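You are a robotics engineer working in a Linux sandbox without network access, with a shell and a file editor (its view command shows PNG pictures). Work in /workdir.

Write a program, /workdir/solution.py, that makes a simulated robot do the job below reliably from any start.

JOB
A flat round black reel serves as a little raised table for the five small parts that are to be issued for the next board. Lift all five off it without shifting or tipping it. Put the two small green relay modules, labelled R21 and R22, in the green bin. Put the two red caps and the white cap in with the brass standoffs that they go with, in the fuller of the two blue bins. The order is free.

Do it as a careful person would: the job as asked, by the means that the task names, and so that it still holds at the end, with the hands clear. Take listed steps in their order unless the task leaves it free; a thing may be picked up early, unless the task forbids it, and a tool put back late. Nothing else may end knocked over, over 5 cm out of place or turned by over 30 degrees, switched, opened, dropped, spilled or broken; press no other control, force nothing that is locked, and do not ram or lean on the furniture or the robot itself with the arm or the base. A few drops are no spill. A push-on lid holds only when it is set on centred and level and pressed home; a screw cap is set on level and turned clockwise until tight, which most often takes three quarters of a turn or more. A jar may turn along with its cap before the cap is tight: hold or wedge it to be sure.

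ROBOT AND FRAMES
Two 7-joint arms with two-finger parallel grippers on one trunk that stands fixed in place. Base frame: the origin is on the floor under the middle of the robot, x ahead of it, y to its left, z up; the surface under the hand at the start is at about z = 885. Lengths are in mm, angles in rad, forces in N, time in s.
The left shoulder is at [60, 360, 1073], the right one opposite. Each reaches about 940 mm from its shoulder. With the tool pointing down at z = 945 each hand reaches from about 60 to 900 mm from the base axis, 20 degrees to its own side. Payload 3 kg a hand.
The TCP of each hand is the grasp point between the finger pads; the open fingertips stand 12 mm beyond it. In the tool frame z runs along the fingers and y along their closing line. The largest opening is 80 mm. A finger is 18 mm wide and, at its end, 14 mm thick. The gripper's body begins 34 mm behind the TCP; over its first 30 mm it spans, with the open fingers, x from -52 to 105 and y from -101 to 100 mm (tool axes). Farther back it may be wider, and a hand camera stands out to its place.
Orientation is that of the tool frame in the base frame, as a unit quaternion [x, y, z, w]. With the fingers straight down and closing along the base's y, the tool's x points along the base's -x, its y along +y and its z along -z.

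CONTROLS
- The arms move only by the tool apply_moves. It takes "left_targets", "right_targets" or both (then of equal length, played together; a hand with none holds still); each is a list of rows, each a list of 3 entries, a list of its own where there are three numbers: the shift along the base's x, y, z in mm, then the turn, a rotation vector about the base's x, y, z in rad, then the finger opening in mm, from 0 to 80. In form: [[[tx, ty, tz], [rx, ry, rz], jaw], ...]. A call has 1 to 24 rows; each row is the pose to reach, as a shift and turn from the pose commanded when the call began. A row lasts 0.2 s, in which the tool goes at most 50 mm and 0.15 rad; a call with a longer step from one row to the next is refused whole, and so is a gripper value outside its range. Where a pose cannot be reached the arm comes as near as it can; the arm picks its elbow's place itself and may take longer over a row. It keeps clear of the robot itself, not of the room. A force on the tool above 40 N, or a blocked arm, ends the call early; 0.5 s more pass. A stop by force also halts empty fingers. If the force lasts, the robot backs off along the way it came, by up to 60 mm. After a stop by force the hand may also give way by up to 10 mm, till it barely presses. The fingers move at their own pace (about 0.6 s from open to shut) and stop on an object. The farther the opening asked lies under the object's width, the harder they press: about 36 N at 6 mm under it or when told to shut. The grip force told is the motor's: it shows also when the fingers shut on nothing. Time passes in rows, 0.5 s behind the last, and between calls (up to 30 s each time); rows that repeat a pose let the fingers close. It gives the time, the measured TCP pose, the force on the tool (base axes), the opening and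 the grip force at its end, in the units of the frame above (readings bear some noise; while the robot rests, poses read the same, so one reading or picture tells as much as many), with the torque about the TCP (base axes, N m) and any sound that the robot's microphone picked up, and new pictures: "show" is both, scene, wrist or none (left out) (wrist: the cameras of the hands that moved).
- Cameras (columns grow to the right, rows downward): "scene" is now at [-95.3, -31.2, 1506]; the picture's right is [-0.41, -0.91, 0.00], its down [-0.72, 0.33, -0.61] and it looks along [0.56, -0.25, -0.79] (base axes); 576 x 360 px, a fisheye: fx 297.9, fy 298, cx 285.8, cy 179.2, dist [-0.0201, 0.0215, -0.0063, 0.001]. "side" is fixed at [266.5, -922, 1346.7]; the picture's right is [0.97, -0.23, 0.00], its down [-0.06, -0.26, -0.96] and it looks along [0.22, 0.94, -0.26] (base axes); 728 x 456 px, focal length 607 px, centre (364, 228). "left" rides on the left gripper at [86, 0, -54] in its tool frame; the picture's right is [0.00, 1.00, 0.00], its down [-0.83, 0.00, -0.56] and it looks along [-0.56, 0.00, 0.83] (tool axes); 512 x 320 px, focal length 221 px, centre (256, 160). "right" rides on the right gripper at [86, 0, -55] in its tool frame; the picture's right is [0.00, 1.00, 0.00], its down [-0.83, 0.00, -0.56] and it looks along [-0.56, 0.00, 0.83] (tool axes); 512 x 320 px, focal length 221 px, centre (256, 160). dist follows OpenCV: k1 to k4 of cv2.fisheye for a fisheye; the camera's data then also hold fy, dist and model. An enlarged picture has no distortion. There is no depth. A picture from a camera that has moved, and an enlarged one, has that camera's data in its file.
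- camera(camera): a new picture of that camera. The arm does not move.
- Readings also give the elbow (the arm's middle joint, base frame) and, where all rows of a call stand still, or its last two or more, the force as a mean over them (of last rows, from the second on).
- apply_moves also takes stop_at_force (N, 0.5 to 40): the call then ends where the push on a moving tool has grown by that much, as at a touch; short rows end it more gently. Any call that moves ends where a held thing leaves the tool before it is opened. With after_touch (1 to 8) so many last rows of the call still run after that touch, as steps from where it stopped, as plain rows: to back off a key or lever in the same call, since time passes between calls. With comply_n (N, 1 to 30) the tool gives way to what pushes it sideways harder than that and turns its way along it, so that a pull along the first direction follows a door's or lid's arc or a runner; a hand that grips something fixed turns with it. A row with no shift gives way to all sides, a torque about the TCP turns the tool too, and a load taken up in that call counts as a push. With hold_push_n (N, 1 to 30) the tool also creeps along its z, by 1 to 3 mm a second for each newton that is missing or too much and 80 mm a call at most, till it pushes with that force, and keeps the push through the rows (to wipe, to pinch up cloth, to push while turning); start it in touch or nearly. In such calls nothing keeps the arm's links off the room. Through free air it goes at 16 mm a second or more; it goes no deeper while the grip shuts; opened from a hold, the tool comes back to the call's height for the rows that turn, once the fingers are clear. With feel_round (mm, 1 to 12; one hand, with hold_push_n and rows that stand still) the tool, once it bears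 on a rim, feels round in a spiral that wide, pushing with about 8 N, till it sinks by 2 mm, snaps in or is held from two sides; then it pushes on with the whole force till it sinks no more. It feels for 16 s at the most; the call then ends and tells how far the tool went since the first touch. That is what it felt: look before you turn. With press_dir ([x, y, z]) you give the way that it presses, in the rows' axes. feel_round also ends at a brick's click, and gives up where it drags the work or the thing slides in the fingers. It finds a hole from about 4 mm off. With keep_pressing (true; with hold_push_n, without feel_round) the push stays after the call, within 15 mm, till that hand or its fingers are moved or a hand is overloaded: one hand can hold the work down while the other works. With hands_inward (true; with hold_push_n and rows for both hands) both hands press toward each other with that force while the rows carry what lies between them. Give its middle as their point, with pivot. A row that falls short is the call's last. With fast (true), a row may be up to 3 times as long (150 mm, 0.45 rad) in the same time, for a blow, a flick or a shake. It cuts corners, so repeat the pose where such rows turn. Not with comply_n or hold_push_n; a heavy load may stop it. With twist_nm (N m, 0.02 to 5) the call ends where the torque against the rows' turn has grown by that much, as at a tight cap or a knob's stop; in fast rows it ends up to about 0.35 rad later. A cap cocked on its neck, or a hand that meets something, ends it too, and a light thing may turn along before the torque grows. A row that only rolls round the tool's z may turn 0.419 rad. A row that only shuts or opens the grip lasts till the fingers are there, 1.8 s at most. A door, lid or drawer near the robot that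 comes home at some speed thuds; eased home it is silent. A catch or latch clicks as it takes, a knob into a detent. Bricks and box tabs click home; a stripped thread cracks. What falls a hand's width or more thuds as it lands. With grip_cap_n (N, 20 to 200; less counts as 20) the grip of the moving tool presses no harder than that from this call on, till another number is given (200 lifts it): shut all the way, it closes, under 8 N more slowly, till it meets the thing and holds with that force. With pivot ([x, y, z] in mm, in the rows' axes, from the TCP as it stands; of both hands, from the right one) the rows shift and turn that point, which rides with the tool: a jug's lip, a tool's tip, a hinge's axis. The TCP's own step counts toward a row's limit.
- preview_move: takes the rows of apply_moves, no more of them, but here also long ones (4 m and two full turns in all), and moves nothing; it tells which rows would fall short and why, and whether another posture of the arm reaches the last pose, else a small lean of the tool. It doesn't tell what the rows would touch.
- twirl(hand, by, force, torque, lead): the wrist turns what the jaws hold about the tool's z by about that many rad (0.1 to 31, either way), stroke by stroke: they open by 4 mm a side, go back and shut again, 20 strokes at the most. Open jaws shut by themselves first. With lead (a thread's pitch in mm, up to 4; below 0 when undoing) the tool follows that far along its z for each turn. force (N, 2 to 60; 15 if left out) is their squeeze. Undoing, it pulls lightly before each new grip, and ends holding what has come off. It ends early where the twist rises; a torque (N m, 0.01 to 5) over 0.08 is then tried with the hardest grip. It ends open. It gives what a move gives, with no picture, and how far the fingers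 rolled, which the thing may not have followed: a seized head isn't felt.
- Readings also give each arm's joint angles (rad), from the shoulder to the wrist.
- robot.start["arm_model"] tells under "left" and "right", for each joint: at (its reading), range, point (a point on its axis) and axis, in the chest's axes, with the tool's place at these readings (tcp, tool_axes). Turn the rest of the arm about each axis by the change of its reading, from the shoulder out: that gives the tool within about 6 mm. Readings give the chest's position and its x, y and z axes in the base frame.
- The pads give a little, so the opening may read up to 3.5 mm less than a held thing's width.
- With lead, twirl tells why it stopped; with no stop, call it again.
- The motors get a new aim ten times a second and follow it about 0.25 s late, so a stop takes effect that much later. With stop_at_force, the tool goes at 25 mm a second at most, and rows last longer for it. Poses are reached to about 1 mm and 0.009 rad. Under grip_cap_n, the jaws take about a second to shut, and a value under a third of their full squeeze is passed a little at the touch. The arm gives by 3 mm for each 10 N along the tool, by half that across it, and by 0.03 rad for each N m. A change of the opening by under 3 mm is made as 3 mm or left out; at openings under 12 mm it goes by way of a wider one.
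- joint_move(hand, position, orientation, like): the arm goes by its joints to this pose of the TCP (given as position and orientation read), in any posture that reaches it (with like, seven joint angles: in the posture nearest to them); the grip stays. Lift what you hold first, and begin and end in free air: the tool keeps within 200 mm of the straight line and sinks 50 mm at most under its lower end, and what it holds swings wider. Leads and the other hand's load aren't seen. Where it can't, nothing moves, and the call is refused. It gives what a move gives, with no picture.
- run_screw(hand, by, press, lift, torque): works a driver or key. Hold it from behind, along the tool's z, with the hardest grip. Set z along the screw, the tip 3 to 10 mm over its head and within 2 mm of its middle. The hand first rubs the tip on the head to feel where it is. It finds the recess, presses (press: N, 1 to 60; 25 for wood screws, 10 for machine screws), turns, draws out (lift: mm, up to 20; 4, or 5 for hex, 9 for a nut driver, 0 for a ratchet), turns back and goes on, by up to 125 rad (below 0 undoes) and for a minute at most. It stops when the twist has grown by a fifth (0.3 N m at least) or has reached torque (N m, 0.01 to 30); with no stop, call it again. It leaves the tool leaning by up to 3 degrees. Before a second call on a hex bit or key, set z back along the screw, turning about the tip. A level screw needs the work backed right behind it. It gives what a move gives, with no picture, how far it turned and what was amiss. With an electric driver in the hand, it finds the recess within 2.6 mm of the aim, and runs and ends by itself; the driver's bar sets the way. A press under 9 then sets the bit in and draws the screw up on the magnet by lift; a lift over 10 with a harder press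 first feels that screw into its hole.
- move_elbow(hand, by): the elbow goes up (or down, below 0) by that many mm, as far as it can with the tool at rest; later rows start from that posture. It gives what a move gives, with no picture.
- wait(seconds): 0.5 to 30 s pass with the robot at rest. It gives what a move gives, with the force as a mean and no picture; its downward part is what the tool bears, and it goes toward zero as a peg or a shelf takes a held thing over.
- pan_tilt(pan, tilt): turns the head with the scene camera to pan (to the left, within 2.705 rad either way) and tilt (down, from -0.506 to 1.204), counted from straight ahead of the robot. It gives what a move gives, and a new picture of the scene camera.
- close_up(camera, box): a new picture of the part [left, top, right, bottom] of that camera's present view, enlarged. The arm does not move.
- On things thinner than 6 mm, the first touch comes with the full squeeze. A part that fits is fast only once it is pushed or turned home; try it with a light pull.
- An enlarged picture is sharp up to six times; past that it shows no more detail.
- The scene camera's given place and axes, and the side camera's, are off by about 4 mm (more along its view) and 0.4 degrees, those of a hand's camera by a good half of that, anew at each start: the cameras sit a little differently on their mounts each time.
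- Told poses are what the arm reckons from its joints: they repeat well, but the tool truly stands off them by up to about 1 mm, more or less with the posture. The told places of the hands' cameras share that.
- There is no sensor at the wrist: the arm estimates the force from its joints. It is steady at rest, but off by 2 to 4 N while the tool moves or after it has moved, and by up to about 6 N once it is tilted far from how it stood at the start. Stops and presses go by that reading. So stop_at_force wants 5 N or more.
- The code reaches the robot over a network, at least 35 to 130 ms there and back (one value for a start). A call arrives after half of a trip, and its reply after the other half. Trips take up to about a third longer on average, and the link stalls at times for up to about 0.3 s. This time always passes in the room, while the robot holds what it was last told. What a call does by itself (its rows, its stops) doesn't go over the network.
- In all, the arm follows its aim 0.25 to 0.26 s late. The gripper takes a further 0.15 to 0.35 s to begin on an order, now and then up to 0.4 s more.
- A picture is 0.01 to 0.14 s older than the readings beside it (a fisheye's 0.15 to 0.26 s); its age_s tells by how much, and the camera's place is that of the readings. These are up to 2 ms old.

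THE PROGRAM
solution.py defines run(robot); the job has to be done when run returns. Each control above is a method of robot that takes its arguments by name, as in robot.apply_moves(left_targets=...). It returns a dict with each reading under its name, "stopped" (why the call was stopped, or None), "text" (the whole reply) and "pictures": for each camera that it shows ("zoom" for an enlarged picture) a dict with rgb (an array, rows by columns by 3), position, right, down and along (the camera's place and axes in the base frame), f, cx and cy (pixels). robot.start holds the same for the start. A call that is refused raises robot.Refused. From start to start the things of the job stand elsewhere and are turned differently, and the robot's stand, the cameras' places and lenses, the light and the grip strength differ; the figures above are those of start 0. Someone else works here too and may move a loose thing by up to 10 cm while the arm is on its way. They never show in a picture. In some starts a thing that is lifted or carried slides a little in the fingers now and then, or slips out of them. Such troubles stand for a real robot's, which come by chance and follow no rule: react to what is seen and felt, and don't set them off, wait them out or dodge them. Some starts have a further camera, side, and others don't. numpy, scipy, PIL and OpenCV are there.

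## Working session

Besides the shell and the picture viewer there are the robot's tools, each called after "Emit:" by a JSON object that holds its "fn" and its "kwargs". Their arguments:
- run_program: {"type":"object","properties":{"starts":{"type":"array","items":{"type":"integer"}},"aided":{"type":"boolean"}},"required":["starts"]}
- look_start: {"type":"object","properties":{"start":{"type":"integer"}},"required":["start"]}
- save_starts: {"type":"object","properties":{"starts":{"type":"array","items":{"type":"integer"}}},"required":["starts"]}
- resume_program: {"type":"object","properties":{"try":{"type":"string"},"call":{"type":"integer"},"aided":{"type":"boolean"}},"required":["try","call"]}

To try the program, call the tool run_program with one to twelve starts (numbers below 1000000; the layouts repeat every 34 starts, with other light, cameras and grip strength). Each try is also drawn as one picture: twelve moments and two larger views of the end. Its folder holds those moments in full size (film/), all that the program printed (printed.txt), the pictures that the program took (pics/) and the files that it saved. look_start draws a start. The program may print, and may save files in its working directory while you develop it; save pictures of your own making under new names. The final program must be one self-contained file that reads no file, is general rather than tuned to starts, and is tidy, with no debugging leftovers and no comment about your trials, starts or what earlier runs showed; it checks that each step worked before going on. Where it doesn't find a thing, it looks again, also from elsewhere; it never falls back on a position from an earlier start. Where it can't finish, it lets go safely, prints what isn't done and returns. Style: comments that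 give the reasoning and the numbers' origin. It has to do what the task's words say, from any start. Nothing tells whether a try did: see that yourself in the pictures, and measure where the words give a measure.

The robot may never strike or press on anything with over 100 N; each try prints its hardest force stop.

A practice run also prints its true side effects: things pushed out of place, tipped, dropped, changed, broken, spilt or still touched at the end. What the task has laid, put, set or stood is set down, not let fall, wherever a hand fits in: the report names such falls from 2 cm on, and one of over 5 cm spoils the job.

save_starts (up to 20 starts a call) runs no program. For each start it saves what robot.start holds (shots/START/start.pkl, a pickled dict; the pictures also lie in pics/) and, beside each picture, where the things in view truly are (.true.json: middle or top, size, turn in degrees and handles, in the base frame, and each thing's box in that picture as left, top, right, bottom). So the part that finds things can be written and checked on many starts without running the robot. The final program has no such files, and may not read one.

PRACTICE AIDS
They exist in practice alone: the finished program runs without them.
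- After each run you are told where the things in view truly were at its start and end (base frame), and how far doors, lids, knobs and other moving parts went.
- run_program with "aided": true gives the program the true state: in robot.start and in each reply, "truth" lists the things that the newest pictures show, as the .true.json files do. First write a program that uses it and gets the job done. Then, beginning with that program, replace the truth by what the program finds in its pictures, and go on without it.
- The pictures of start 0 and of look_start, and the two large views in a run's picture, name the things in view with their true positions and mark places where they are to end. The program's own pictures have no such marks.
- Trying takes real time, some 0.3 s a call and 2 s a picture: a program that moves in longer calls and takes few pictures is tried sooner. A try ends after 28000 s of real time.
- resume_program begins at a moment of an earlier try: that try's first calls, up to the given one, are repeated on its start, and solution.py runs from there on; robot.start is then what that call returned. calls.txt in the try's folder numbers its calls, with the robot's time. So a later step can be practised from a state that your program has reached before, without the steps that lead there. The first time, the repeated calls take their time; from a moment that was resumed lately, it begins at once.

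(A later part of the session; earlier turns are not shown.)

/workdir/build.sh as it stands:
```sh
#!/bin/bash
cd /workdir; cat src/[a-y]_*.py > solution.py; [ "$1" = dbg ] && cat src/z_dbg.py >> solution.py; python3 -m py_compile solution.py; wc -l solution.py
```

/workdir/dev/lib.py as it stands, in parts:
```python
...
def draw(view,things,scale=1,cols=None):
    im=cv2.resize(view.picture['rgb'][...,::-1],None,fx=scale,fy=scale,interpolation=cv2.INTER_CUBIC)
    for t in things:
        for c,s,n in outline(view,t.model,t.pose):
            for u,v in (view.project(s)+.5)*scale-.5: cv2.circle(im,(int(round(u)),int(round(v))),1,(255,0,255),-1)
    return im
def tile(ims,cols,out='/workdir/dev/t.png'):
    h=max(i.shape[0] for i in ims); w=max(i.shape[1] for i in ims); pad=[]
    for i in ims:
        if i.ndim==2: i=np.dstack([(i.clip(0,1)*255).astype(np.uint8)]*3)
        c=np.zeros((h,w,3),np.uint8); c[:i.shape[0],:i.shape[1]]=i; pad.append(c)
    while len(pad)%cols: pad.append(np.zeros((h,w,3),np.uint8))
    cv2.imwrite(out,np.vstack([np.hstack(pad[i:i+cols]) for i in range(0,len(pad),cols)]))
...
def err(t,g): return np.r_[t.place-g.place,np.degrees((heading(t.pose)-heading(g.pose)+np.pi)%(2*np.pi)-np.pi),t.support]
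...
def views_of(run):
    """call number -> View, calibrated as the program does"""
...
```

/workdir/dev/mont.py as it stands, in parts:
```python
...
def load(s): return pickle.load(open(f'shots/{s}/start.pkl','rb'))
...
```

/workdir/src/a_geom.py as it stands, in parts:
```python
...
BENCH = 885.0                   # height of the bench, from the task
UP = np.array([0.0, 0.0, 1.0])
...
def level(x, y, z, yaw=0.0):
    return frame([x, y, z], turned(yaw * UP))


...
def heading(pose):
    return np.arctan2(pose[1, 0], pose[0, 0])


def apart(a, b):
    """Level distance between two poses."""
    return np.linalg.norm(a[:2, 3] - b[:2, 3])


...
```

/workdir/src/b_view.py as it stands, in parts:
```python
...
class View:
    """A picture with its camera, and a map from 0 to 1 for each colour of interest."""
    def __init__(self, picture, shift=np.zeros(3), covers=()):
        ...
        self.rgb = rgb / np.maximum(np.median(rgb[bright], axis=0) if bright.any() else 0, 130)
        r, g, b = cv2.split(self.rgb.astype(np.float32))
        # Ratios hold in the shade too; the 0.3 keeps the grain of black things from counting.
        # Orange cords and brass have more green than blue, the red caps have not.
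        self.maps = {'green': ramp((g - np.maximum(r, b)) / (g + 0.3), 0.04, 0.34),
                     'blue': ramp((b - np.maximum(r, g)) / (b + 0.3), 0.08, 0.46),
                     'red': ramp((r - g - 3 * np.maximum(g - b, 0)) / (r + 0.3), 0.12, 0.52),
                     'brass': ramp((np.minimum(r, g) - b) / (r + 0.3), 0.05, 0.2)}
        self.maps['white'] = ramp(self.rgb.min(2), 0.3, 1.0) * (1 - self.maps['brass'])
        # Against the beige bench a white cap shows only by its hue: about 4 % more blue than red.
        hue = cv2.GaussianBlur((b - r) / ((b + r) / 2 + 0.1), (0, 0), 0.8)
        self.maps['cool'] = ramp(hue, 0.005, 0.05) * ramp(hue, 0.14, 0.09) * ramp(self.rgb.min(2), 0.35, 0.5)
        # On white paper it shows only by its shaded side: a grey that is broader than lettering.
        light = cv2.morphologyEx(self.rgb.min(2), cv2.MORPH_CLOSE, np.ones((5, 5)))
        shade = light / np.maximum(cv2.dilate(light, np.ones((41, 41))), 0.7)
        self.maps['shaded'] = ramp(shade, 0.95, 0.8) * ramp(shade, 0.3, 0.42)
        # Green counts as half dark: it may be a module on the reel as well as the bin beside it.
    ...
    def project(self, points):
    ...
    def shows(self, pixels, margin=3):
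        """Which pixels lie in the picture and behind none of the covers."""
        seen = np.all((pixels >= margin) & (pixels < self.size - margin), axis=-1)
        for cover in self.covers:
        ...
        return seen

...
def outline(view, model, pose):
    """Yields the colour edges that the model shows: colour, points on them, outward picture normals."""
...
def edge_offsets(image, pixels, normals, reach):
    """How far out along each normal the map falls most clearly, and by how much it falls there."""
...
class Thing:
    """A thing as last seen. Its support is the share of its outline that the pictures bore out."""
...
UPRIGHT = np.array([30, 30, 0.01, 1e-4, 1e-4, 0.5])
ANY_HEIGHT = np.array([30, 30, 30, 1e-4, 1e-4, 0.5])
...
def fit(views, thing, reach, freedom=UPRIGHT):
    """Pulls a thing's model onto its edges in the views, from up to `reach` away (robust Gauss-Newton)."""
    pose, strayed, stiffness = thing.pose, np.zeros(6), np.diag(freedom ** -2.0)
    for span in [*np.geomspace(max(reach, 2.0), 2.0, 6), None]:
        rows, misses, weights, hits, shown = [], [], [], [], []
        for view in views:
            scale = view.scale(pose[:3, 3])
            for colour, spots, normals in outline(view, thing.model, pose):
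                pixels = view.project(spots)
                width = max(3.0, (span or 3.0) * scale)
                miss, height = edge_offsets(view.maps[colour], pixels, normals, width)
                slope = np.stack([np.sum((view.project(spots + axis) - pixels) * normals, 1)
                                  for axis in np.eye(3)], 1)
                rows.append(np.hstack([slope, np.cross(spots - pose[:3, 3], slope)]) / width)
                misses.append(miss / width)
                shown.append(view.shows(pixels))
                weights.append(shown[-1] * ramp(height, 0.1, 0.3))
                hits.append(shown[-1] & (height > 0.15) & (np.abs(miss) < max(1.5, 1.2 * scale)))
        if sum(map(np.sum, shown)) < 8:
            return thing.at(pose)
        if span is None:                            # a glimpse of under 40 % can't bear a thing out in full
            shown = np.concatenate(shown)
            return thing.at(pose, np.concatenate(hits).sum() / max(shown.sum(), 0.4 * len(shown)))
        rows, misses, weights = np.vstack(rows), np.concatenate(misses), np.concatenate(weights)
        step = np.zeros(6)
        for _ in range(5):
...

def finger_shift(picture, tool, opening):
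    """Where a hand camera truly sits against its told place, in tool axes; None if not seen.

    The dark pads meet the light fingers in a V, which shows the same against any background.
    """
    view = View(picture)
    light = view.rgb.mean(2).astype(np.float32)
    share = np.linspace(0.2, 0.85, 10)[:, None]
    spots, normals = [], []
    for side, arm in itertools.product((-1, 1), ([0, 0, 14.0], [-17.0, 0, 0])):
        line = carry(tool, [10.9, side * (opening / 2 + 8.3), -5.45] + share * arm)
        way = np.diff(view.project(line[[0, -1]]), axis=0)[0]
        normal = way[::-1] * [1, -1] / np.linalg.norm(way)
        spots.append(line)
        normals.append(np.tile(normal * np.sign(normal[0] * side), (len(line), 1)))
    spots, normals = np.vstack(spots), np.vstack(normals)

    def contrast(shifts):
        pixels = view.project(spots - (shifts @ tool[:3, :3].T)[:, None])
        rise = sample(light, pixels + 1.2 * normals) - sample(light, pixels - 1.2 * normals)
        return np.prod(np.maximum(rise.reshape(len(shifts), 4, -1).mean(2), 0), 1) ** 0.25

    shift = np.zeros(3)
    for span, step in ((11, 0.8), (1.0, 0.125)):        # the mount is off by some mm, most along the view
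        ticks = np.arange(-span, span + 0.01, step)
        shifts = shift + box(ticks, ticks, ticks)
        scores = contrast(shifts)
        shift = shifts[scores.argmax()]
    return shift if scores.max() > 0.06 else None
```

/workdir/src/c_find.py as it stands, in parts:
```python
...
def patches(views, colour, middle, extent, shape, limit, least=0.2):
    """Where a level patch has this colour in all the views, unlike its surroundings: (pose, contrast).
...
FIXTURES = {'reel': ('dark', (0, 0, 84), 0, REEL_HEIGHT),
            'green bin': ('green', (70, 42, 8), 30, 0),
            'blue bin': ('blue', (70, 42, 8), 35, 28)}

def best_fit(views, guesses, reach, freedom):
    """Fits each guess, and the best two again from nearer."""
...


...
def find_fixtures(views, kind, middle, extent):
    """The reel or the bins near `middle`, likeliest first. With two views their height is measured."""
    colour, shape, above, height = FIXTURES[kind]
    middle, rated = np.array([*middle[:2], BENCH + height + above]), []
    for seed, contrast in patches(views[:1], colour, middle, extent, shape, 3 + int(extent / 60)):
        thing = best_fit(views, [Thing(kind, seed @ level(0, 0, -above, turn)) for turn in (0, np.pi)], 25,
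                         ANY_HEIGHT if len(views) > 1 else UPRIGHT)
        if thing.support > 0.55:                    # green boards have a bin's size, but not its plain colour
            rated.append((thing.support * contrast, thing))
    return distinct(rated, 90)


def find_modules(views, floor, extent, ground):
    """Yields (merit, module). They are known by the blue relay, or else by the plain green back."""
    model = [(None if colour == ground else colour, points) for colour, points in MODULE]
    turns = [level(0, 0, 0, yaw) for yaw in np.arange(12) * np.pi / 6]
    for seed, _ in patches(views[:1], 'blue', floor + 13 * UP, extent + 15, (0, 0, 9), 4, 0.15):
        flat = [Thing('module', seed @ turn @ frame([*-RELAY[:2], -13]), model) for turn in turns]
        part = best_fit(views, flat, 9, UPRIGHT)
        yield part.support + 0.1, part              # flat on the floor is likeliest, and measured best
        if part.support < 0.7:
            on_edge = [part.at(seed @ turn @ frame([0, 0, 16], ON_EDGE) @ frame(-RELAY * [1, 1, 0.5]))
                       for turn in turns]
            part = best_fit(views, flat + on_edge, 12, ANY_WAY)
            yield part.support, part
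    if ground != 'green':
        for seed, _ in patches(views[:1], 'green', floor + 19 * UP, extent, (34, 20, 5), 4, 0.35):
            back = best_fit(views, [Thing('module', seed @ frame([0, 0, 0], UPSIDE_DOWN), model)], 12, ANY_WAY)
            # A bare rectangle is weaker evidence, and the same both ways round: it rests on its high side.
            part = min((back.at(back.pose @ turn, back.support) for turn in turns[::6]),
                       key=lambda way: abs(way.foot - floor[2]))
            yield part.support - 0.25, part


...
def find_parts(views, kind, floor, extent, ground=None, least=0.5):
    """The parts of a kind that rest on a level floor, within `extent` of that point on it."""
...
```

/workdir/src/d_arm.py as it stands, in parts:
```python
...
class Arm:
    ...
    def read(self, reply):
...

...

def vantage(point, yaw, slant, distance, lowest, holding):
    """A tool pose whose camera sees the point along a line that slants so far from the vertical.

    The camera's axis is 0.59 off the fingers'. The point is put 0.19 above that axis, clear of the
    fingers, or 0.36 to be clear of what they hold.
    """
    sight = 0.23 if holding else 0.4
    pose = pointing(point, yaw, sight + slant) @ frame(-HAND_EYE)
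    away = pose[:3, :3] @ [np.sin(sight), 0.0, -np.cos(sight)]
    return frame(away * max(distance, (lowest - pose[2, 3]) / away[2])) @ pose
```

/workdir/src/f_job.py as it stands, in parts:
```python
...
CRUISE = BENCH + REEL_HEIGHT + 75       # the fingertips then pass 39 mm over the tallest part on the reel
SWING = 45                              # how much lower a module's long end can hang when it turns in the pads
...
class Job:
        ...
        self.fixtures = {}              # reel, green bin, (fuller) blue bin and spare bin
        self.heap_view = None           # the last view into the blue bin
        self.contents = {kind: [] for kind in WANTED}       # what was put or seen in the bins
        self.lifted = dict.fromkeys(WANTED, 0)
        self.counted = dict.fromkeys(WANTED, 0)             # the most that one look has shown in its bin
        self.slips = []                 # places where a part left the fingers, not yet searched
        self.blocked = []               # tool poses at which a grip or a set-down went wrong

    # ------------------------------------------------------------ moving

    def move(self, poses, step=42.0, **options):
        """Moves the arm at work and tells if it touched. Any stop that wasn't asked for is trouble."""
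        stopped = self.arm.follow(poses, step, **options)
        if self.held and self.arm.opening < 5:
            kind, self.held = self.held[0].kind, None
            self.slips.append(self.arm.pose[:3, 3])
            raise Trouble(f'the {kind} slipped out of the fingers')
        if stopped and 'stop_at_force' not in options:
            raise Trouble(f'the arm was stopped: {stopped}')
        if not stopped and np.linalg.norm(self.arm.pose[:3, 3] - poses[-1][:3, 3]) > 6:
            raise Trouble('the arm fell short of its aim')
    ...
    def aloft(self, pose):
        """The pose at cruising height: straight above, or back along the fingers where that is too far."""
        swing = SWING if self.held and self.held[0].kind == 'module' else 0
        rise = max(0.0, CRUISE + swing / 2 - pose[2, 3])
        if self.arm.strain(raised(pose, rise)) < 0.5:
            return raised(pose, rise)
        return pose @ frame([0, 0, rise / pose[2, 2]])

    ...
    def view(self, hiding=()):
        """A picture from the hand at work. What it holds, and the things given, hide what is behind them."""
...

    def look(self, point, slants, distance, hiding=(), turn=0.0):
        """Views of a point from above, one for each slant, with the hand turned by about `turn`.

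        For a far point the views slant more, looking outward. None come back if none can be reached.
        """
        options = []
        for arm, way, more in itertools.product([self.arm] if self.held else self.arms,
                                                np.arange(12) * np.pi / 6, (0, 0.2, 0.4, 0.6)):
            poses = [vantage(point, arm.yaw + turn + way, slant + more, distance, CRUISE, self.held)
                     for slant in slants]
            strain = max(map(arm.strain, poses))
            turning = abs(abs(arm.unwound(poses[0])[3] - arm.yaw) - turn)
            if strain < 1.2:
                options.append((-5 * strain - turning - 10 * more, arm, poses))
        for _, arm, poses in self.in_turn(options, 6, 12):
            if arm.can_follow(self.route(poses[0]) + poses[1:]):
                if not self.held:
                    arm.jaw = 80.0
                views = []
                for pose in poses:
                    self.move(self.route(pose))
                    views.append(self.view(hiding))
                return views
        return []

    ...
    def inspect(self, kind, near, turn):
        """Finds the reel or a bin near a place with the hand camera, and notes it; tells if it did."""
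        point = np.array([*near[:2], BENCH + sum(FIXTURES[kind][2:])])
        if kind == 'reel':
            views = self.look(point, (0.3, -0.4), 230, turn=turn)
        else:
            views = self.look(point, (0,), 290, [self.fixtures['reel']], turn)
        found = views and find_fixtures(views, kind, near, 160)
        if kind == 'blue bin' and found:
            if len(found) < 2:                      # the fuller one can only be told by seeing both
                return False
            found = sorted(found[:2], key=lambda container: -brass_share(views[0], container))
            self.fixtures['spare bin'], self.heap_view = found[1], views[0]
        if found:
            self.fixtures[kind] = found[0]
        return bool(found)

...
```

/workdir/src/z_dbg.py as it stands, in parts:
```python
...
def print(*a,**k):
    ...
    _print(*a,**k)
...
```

```bash
cd /workdir && python - <<'E'
import re
def sub(f,a,b):
    s=open(f).read(); assert s.count(a)==1,(f,a,s.count(a)); open(f,'w').write(s.replace(a,b))
sub('src/b_view.py',"""    pose, strayed, stiffness = thing.pose, np.zeros(6), np.diag(freedom ** -2.0)
""","""    pose, strayed, stiffness = thing.pose, np.zeros(6), np.diag(freedom ** -2.0)
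    # A camera that is 4 mm off along its view shows things up to 2 % too large or small.
    tolerance = max(1.2, 0.017 * np.ptp(thing.model[0][1][:, 0]))
""")
sub('src/b_view.py',"(np.abs(miss) < max(1.5, 1.2 * scale))","(np.abs(miss) < max(1.5, tolerance * scale))")
sub('src/b_view.py','''def finger_shift(''','''def misfit(view, thing, reach=8.0):
    """The mean distance from a thing's outline to its edges; an edge that is missing counts as `reach`."""
    scale, misses = view.scale(thing.place), [reach]
    for colour, spots, normals in outline(view, thing.model, thing.pose):
        pixels = view.project(spots)
        miss, height = edge_offsets(view.maps[colour], pixels, normals, reach * scale)
        misses.extend(np.where(height > 0.15, np.abs(miss) / scale, reach)[view.shows(pixels)])
    return np.mean(misses)


def finger_shift(''')
sub('src/c_find.py','''        thing = best_fit(views, [Thing(kind, seed @ level(0, 0, -above, turn)) for turn in (0, np.pi)], 25,
                         ANY_HEIGHT if len(views) > 1 else UPRIGHT)
''','''        both_ways = [best_fit(views, [Thing(kind, seed @ level(0, 0, -above, turn))], 25, freedom)
                     for turn in (0, np.pi)]
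        thing = min(both_ways, key=lambda way: misfit(views[0], way))       # front and back differ by 5 to 10 mm
''')
sub('src/c_find.py','''    middle, rated = np.array([*middle[:2], BENCH + height + above]), []
''','''    middle, rated = np.array([*middle[:2], BENCH + height + above]), []
    freedom = ANY_HEIGHT if len(views) > 1 else UPRIGHT
''')
sub('src/c_find.py',"""    for seed, _ in patches(views[:1], 'blue', floor + 13 * UP, extent + 15, (0, 0, 9), 4, 0.15):
""","""    # From straight above, the relay's label leaves only a thin blue ring: a faint patch will do.
    for seed, _ in patches(views[:1], 'blue', floor + 13 * UP, extent + 15, (0, 0, 9), 4, 0.06):
""")
sub('src/d_arm.py','''def vantage(point, yaw, slant, distance, lowest, holding):''','''def vantage(point, yaw, slant, distance, lowest, bulky):''')
sub('src/d_arm.py','''    fingers, or 0.36 to be clear of what they hold.
    """
    sight = 0.23 if holding else 0.4''','''    fingers, or 0.36 to be clear of something bulky in them.
    """
    sight = 0.23 if bulky else 0.4''')
sub('src/f_job.py','''    # ------------------------------------------------------------ moving
''','''    # ------------------------------------------------------------ moving

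    def holds_module(self):
        return bool(self.held) and self.held[0].kind == 'module'
''')
sub('src/f_job.py','''        swing = SWING if self.held and self.held[0].kind == 'module' else 0
        rise = max(0.0, CRUISE + swing / 2 - pose[2, 3])
''','''        rise = max(0.0, CRUISE + SWING / 2 * self.holds_module() - pose[2, 3])
''')
sub('src/f_job.py',"distance, CRUISE, self.held)","distance, CRUISE, self.holds_module())")
sub('src/f_job.py',"""            views = self.look(point, (0,), 290, [self.fixtures['reel']], turn)
""","""            views = self.look(point, (0,), 320 if kind == 'blue bin' else 290, [self.fixtures['reel']], turn)
""")
E
cat > dev/k7.py <<'E'
from lib import *
D=pickle.load(open('binviews.pkl','rb'))
res={}
for run,k,name,pic,shift,cov,pose in D:
    v=View(pic,shift,cov); kind='green bin' if name=='green' else 'blue bin'
    f=[t for t in find_fixtures([v],kind,pose[:3,3],160)]
    g=[t for t in f if apart(t.pose,pose)<30]
    if not g: print('missed',run,k,name,v.shows(v.project(np.vstack(Thing(kind,pose).solids))).mean()); continue
    e=err(g[0],Thing(kind,pose))
    if abs(e[3])>5 or np.hypot(*e[:2])>5 or len(f)>1+(name!='green'): print(run,k,name,e,[(t.place,t.support) for t in f])
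    res.setdefault(name,[]).append(e)
for n,r in res.items():
    r=np.array(r); print(n,len(r),np.percentile(r[:,4],[0,10,50]),np.percentile(np.hypot(r[:,0],r[:,1]),[50,90,100]),r[:,:2].mean(0))
V=views_of('022_start7'); W=views_of('022_start13')
for vs,fl in (([V[44],V[46]],[288,384,888]),([W[44],W[46]],[426,147,888])):
    print([(p.middle,p.support) for p in find_parts(vs,'module',np.array(fl,float),80,'green')])
E
cd dev && time python k7.py
```

```text
missed 013_start0 90 blue 0.8333333333333334
missed 013_start0 110 blue 0.8888888888888888
missed 014_start11 18 blue 0.9444444444444444
missed 014_start14 7 green 0.8888888888888888
missed 014_start14 9 green 0.9444444444444444
missed 014_start14 87 blue 0.8888888888888888
missed 014_start19 18 blue 1.0
missed 014_start19 84 blue 0.9444444444444444
missed 014_start21 18 blue 1.0
missed 014_start7 19 blue 1.0
missed 014_start7 63 green 0.8333333333333334
missed 014_start7 317 blue 0.8888888888888888
missed 015_start21 140 spare 0.8333333333333334
missed 015_start3 108 spare 0.8333333333333334
missed 015_start7 124 spare 0.8888888888888888
016_start6 16 green [-0.01 -1.09 -0.    0.31  0.96] [(array([460.99,  71.91, 885.  ]), np.float64(0.9612403100775194)), (array([639.36, 196.14, 885.  ]), np.float64(0.5656565656565656))]
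missed 017_start11 102 blue 1.0
missed 017_start11 126 blue 1.0
missed 017_start22 138 blue 1.0
missed 017_start22 162 blue 1.0
missed 017_start29 104 blue 1.0
missed 017_start29 128 blue 1.0
missed 017_start6 121 blue 1.0
missed 017_start6 146 blue 1.0
missed 022_start13 141 blue 1.0
missed 022_start14 98 blue 1.0
missed 022_start14 131 blue 1.0
missed 022_start19 108 blue 1.0
missed 022_start19 108 spare 0.8888888888888888
missed 022_start19 143 blue 1.0
missed 022_start19 143 spare 0.8888888888888888
missed 022_start32 173 blue 1.0
missed 022_start7 189 blue 1.0
green 77 [0.6  0.69 0.91] [1.81 3.09 4.54] [-0.61 -0.34]
spare 52 [0.72 0.8  0.98] [2.38 3.79 4.55] [ 1.93 -0.28]
blue 37 [0.64 0.68 0.8 ] [2.38 3.52 4.26] [ 1.73 -0.53]
[(array([289.66, 345.57, 899.85]), np.float64(0.7310924369747899))]
[(array([417.22, 119.11, 899.85]), np.float64(0.7906976744186046))]
real	1m48.037s
user	1m44.947s
sys	0m3.097s
```

```bash
cd /workdir && cat > dev/k8.py <<'E'
from lib import *
D=pickle.load(open('binviews.pkl','rb'))
want={('014_start11',18),('014_start19',18),('014_start7',19),('017_start11',102),('022_start14',98),('022_start7',189),('014_start14',9),('022_start19',108)}
ims=[]
for run,k,name,pic,shift,cov,pose in D:
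    if (run,k) not in want or name=='spare' : continue
    if name=='green' and run!='014_start14': continue
    v=View(pic,shift,cov); kind='green bin' if name=='green' else 'blue bin'
    col,shape,above,h=FIXTURES[kind]
    seeds=patches([v],col,np.array([*pose[:2,3],BENCH+h+above]),160,shape,5,0.05)
    print(run,k,name,[((s[:2,3]-pose[:2,3]).round().tolist(),round(np.degrees(heading(s))),round(float(c),2)) for s,c in seeds],fit([v],Thing(kind,pose),8).support)
    ims.append(draw(v,[Thing(kind,pose)],1))
tile(ims,3)
E
cd dev && python k8.py
```

```text
014_start11 18 blue [([-122.0, -2.0], 90, 0.67), ([-26.0, 34.0], 10, 0.32), ([-122.0, 78.0], 90, 0.27), ([-86.0, -74.0], 30, 0.27), ([46.0, -2.0], 100, 0.22)] 0.6949152542372882
014_start14 9 green [([-14.0, 18.0], 10, 0.69), ([150.0, 158.0], 50, 0.29), ([62.0, -10.0], 110, 0.28), ([-90.0, -10.0], 30, 0.23), ([86.0, -122.0], 110, 0.21)] 0.6902654867256637
014_start19 18 blue [([-122.0, 2.0], 90, 0.54), ([-42.0, -2.0], 90, 0.33), ([-86.0, 74.0], 0, 0.24), ([-86.0, -70.0], 20, 0.23), ([-6.0, 70.0], 10, 0.21)] 0.7769230769230769
014_start7 19 blue [([-122.0, 2.0], 90, 0.59), ([-42.0, -2.0], 90, 0.31), ([-86.0, -70.0], 20, 0.27), ([-86.0, 74.0], 0, 0.24), ([-6.0, 70.0], 10, 0.19)] 0.7461538461538462
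017_start11 102 blue [([-106.0, -30.0], 170, 0.61), ([-38.0, 54.0], 20, 0.28), ([-18.0, -38.0], 0, 0.27), ([-118.0, 50.0], 0, 0.23), ([50.0, 6.0], 100, 0.19)] 0.7384615384615385
022_start14 98 blue [([-122.0, -2.0], 90, 0.61), ([-34.0, 46.0], 10, 0.3), ([-86.0, -74.0], 10, 0.27), ([-14.0, -38.0], 0, 0.23), ([46.0, 38.0], 130, 0.2)] 0.9612403100775194
022_start19 108 blue [([-106.0, -30.0], 170, 0.58), ([-34.0, 46.0], 10, 0.27), ([-18.0, -38.0], 0, 0.25), ([-114.0, 50.0], 170, 0.24), ([46.0, 38.0], 130, 0.18)] 0.7461538461538462
022_start7 189 blue [([-122.0, -2.0], 90, 0.61), ([-30.0, 46.0], 10, 0.29), ([-86.0, -74.0], 10, 0.28), ([-14.0, -38.0], 0, 0.25), ([54.0, 6.0], 100, 0.18)] 0.751937984496124
```

View /workdir/dev/t.png

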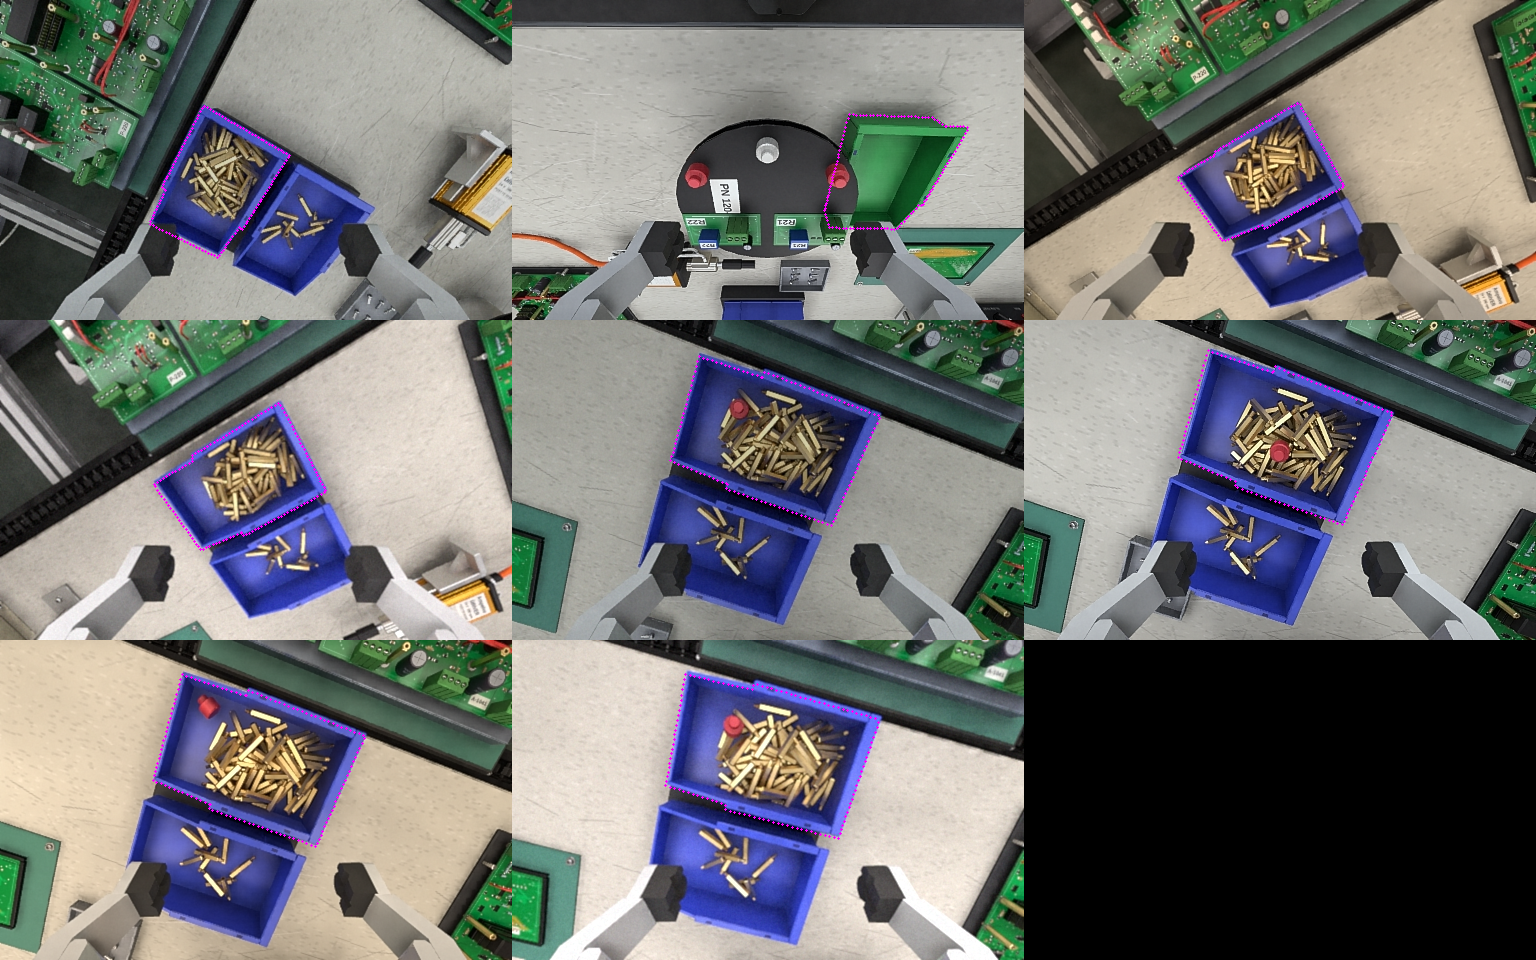

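```bash
cd /workdir && python - <<'E'
def sub(f,a,b):
    s=open(f).read(); assert s.count(a)==1,(f,a,s.count(a)); open(f,'w').write(s.replace(a,b))
sub('src/b_view.py',"""        self.maps['white'] = ramp""","""        self.maps['stocked'] = np.maximum(self.maps['blue'], self.maps['brass'])    # a bin with its heap
        self.maps['white'] = ramp""")
sub('src/c_find.py',"""'blue bin': ('blue', (70, 42, 8), 35, 28)}""","""'blue bin': ('stocked', (70, 42, 8), 35, 28)}""")
E
cat > dev/k9.py <<'E'
from lib import *
import os
bad=0; S=[]
for s in sorted(map(int,os.listdir('../shots'))):
    st=pickle.load(open(f'../shots/{s}/start.pkl','rb'))
    tr=json.load(open(glob.glob(f'../shots/{s}/pics/*scene.true.json')[0]))['things']
    reel=[t for t in tr if t['name']=='component reel']
    if not reel: continue
    rx,ry=reel[0]['centre'][:2]
    v=View(st['pictures']['scene'])
    f=find_fixtures([v],'blue bin',[550,0],550)
    print(s,[((t.place[:2]-[rx+491,ry-14]).round().tolist(),round(np.degrees(heading(t.pose))),round(float(t.support),2)) for t in f],flush=True)
E
cd dev && (python k7.py > k7.out &  python k9.py > k9.out; wait); cat k7.out k9.out
```

```text
missed 013_start0 90 blue 0.8333333333333334
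missed 014_start14 7 green 0.8888888888888888
missed 014_start14 9 green 0.9444444444444444
missed 014_start14 87 blue 0.8888888888888888
missed 014_start19 84 blue 0.9444444444444444
missed 014_start7 63 green 0.8333333333333334
missed 014_start7 317 blue 0.8888888888888888
missed 015_start3 108 spare 0.8333333333333334
missed 015_start7 124 spare 0.8888888888888888
016_start6 16 green [-0.01 -1.09 -0.    0.31  0.96] [(array([460.99,  71.91, 885.  ]), np.float64(0.9612403100775194)), (array([639.36, 196.14, 885.  ]), np.float64(0.5656565656565656))]
green 77 [0.6  0.69 0.91] [1.81 3.09 4.54] [-0.61 -0.34]
spare 55 [0.72 0.8  0.98] [2.33 3.73 4.55] [ 1.84 -0.24]
blue 57 [0.64 0.7  0.78] [2.49 3.75 4.26] [ 2.02 -0.54]
[(array([289.66, 345.57, 899.85]), np.float64(0.7310924369747899))]
[(array([417.22, 119.11, 899.85]), np.float64(0.7906976744186046))]
0 [([-127.0, 0.0], -90, 0.74), ([-14.0, -4.0], -89, 0.62)]
1 [([-16.0, 3.0], -88, 0.6)]
2 [([-126.0, 9.0], -90, 0.72), ([-14.0, 2.0], -89, 0.59)]
3 [([-119.0, 3.0], -89, 0.72), ([3.0, -3.0], -86, 0.6)]
4 [([-119.0, 3.0], -90, 0.74), ([-4.0, -2.0], -87, 0.58)]
5 [([-116.0, 1.0], -90, 0.7), ([2.0, -6.0], -90, 0.58)]
6 [([-115.0, -4.0], -90, 0.72), ([5.0, -9.0], -88, 0.6)]
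7 [([-124.0, 10.0], -90, 0.73), ([-10.0, 6.0], -88, 0.58)]
8 [([-122.0, 4.0], -91, 0.71), ([-6.0, -1.0], -90, 0.6)]
9 [([-123.0, -1.0], -90, 0.72), ([-6.0, -7.0], -88, 0.57)]
10 [([-130.0, 2.0], -91, 0.72), ([-14.0, -4.0], -89, 0.62)]
11 [([-119.0, 0.0], -90, 0.58)]
12 [([-130.0, 13.0], -91, 0.67), ([-18.0, 8.0], -89, 0.58)]
13 [([-13.0, -4.0], -90, 0.62)]
14 [([-106.0, 4.0], -91, 0.72), ([19.0, -1.0], -87, 0.58)]
15 [([-13.0, -8.0], -90, 0.6)]
16 [([-106.0, 4.0], -90, 0.73), ([17.0, -2.0], -87, 0.59)]
17 [([-19.0, 11.0], -89, 0.59)]
18 [([-114.0, -4.0], -90, 0.7), ([6.0, -10.0], -88, 0.6)]
19 [([-108.0, 0.0], -90, 0.69), ([17.0, -4.0], -89, 0.61)]
20 [([-122.0, 2.0], -91, 0.7), ([-4.0, -5.0], -89, 0.62)]
21 [([-128.0, 2.0], -89, 0.7)]
22 [([-121.0, 4.0], -90, 0.71), ([-8.0, -0.0], -89, 0.61)]
23 [([-123.0, 8.0], -89, 0.69), ([-11.0, 4.0], -87, 0.61)]
24 [([-121.0, 15.0], -90, 0.72), ([-5.0, 9.0], -88, 0.58)]
25 [([-122.0, 4.0], -90, 0.72), ([-7.0, -0.0], -87, 0.62)]
26 [([-130.0, 14.0], -91, 0.71), ([-16.0, 9.0], -89, 0.59)]
27 [([-121.0, 11.0], -89, 0.78), ([-2.0, 6.0], -88, 0.6)]
28 [([-108.0, -2.0], -90, 0.69), ([12.0, -9.0], -90, 0.6), ([166.0, -78.0], -17, 0.62)]
29 [([-123.0, 6.0], -90, 0.71), ([-6.0, -0.0], -88, 0.64)]
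30 [([-119.0, 3.0], -90, 0.72), ([-0.0, -3.0], -88, 0.59)]
31 [([-107.0, 7.0], -89, 0.7), ([18.0, 34.0], 178, 0.56)]
32 [([-138.0, 7.0], -90, 0.71), ([-27.0, 1.0], -87, 0.57)]
33 [([-15.0, -1.0], -89, 0.6)]
```

```bash
cd /workdir && sed -i 's/        if thing.support > 0.55:                    # green/        if thing.support > 0.5:                     # green/' src/c_find.py && grep -n "thing.support > 0.5" src/c_find.py && ./build.sh dbg
```

```text
66:        if thing.support > 0.5:                     # green boards have a bin's size, but not its plain colour
1255 solution.py
```

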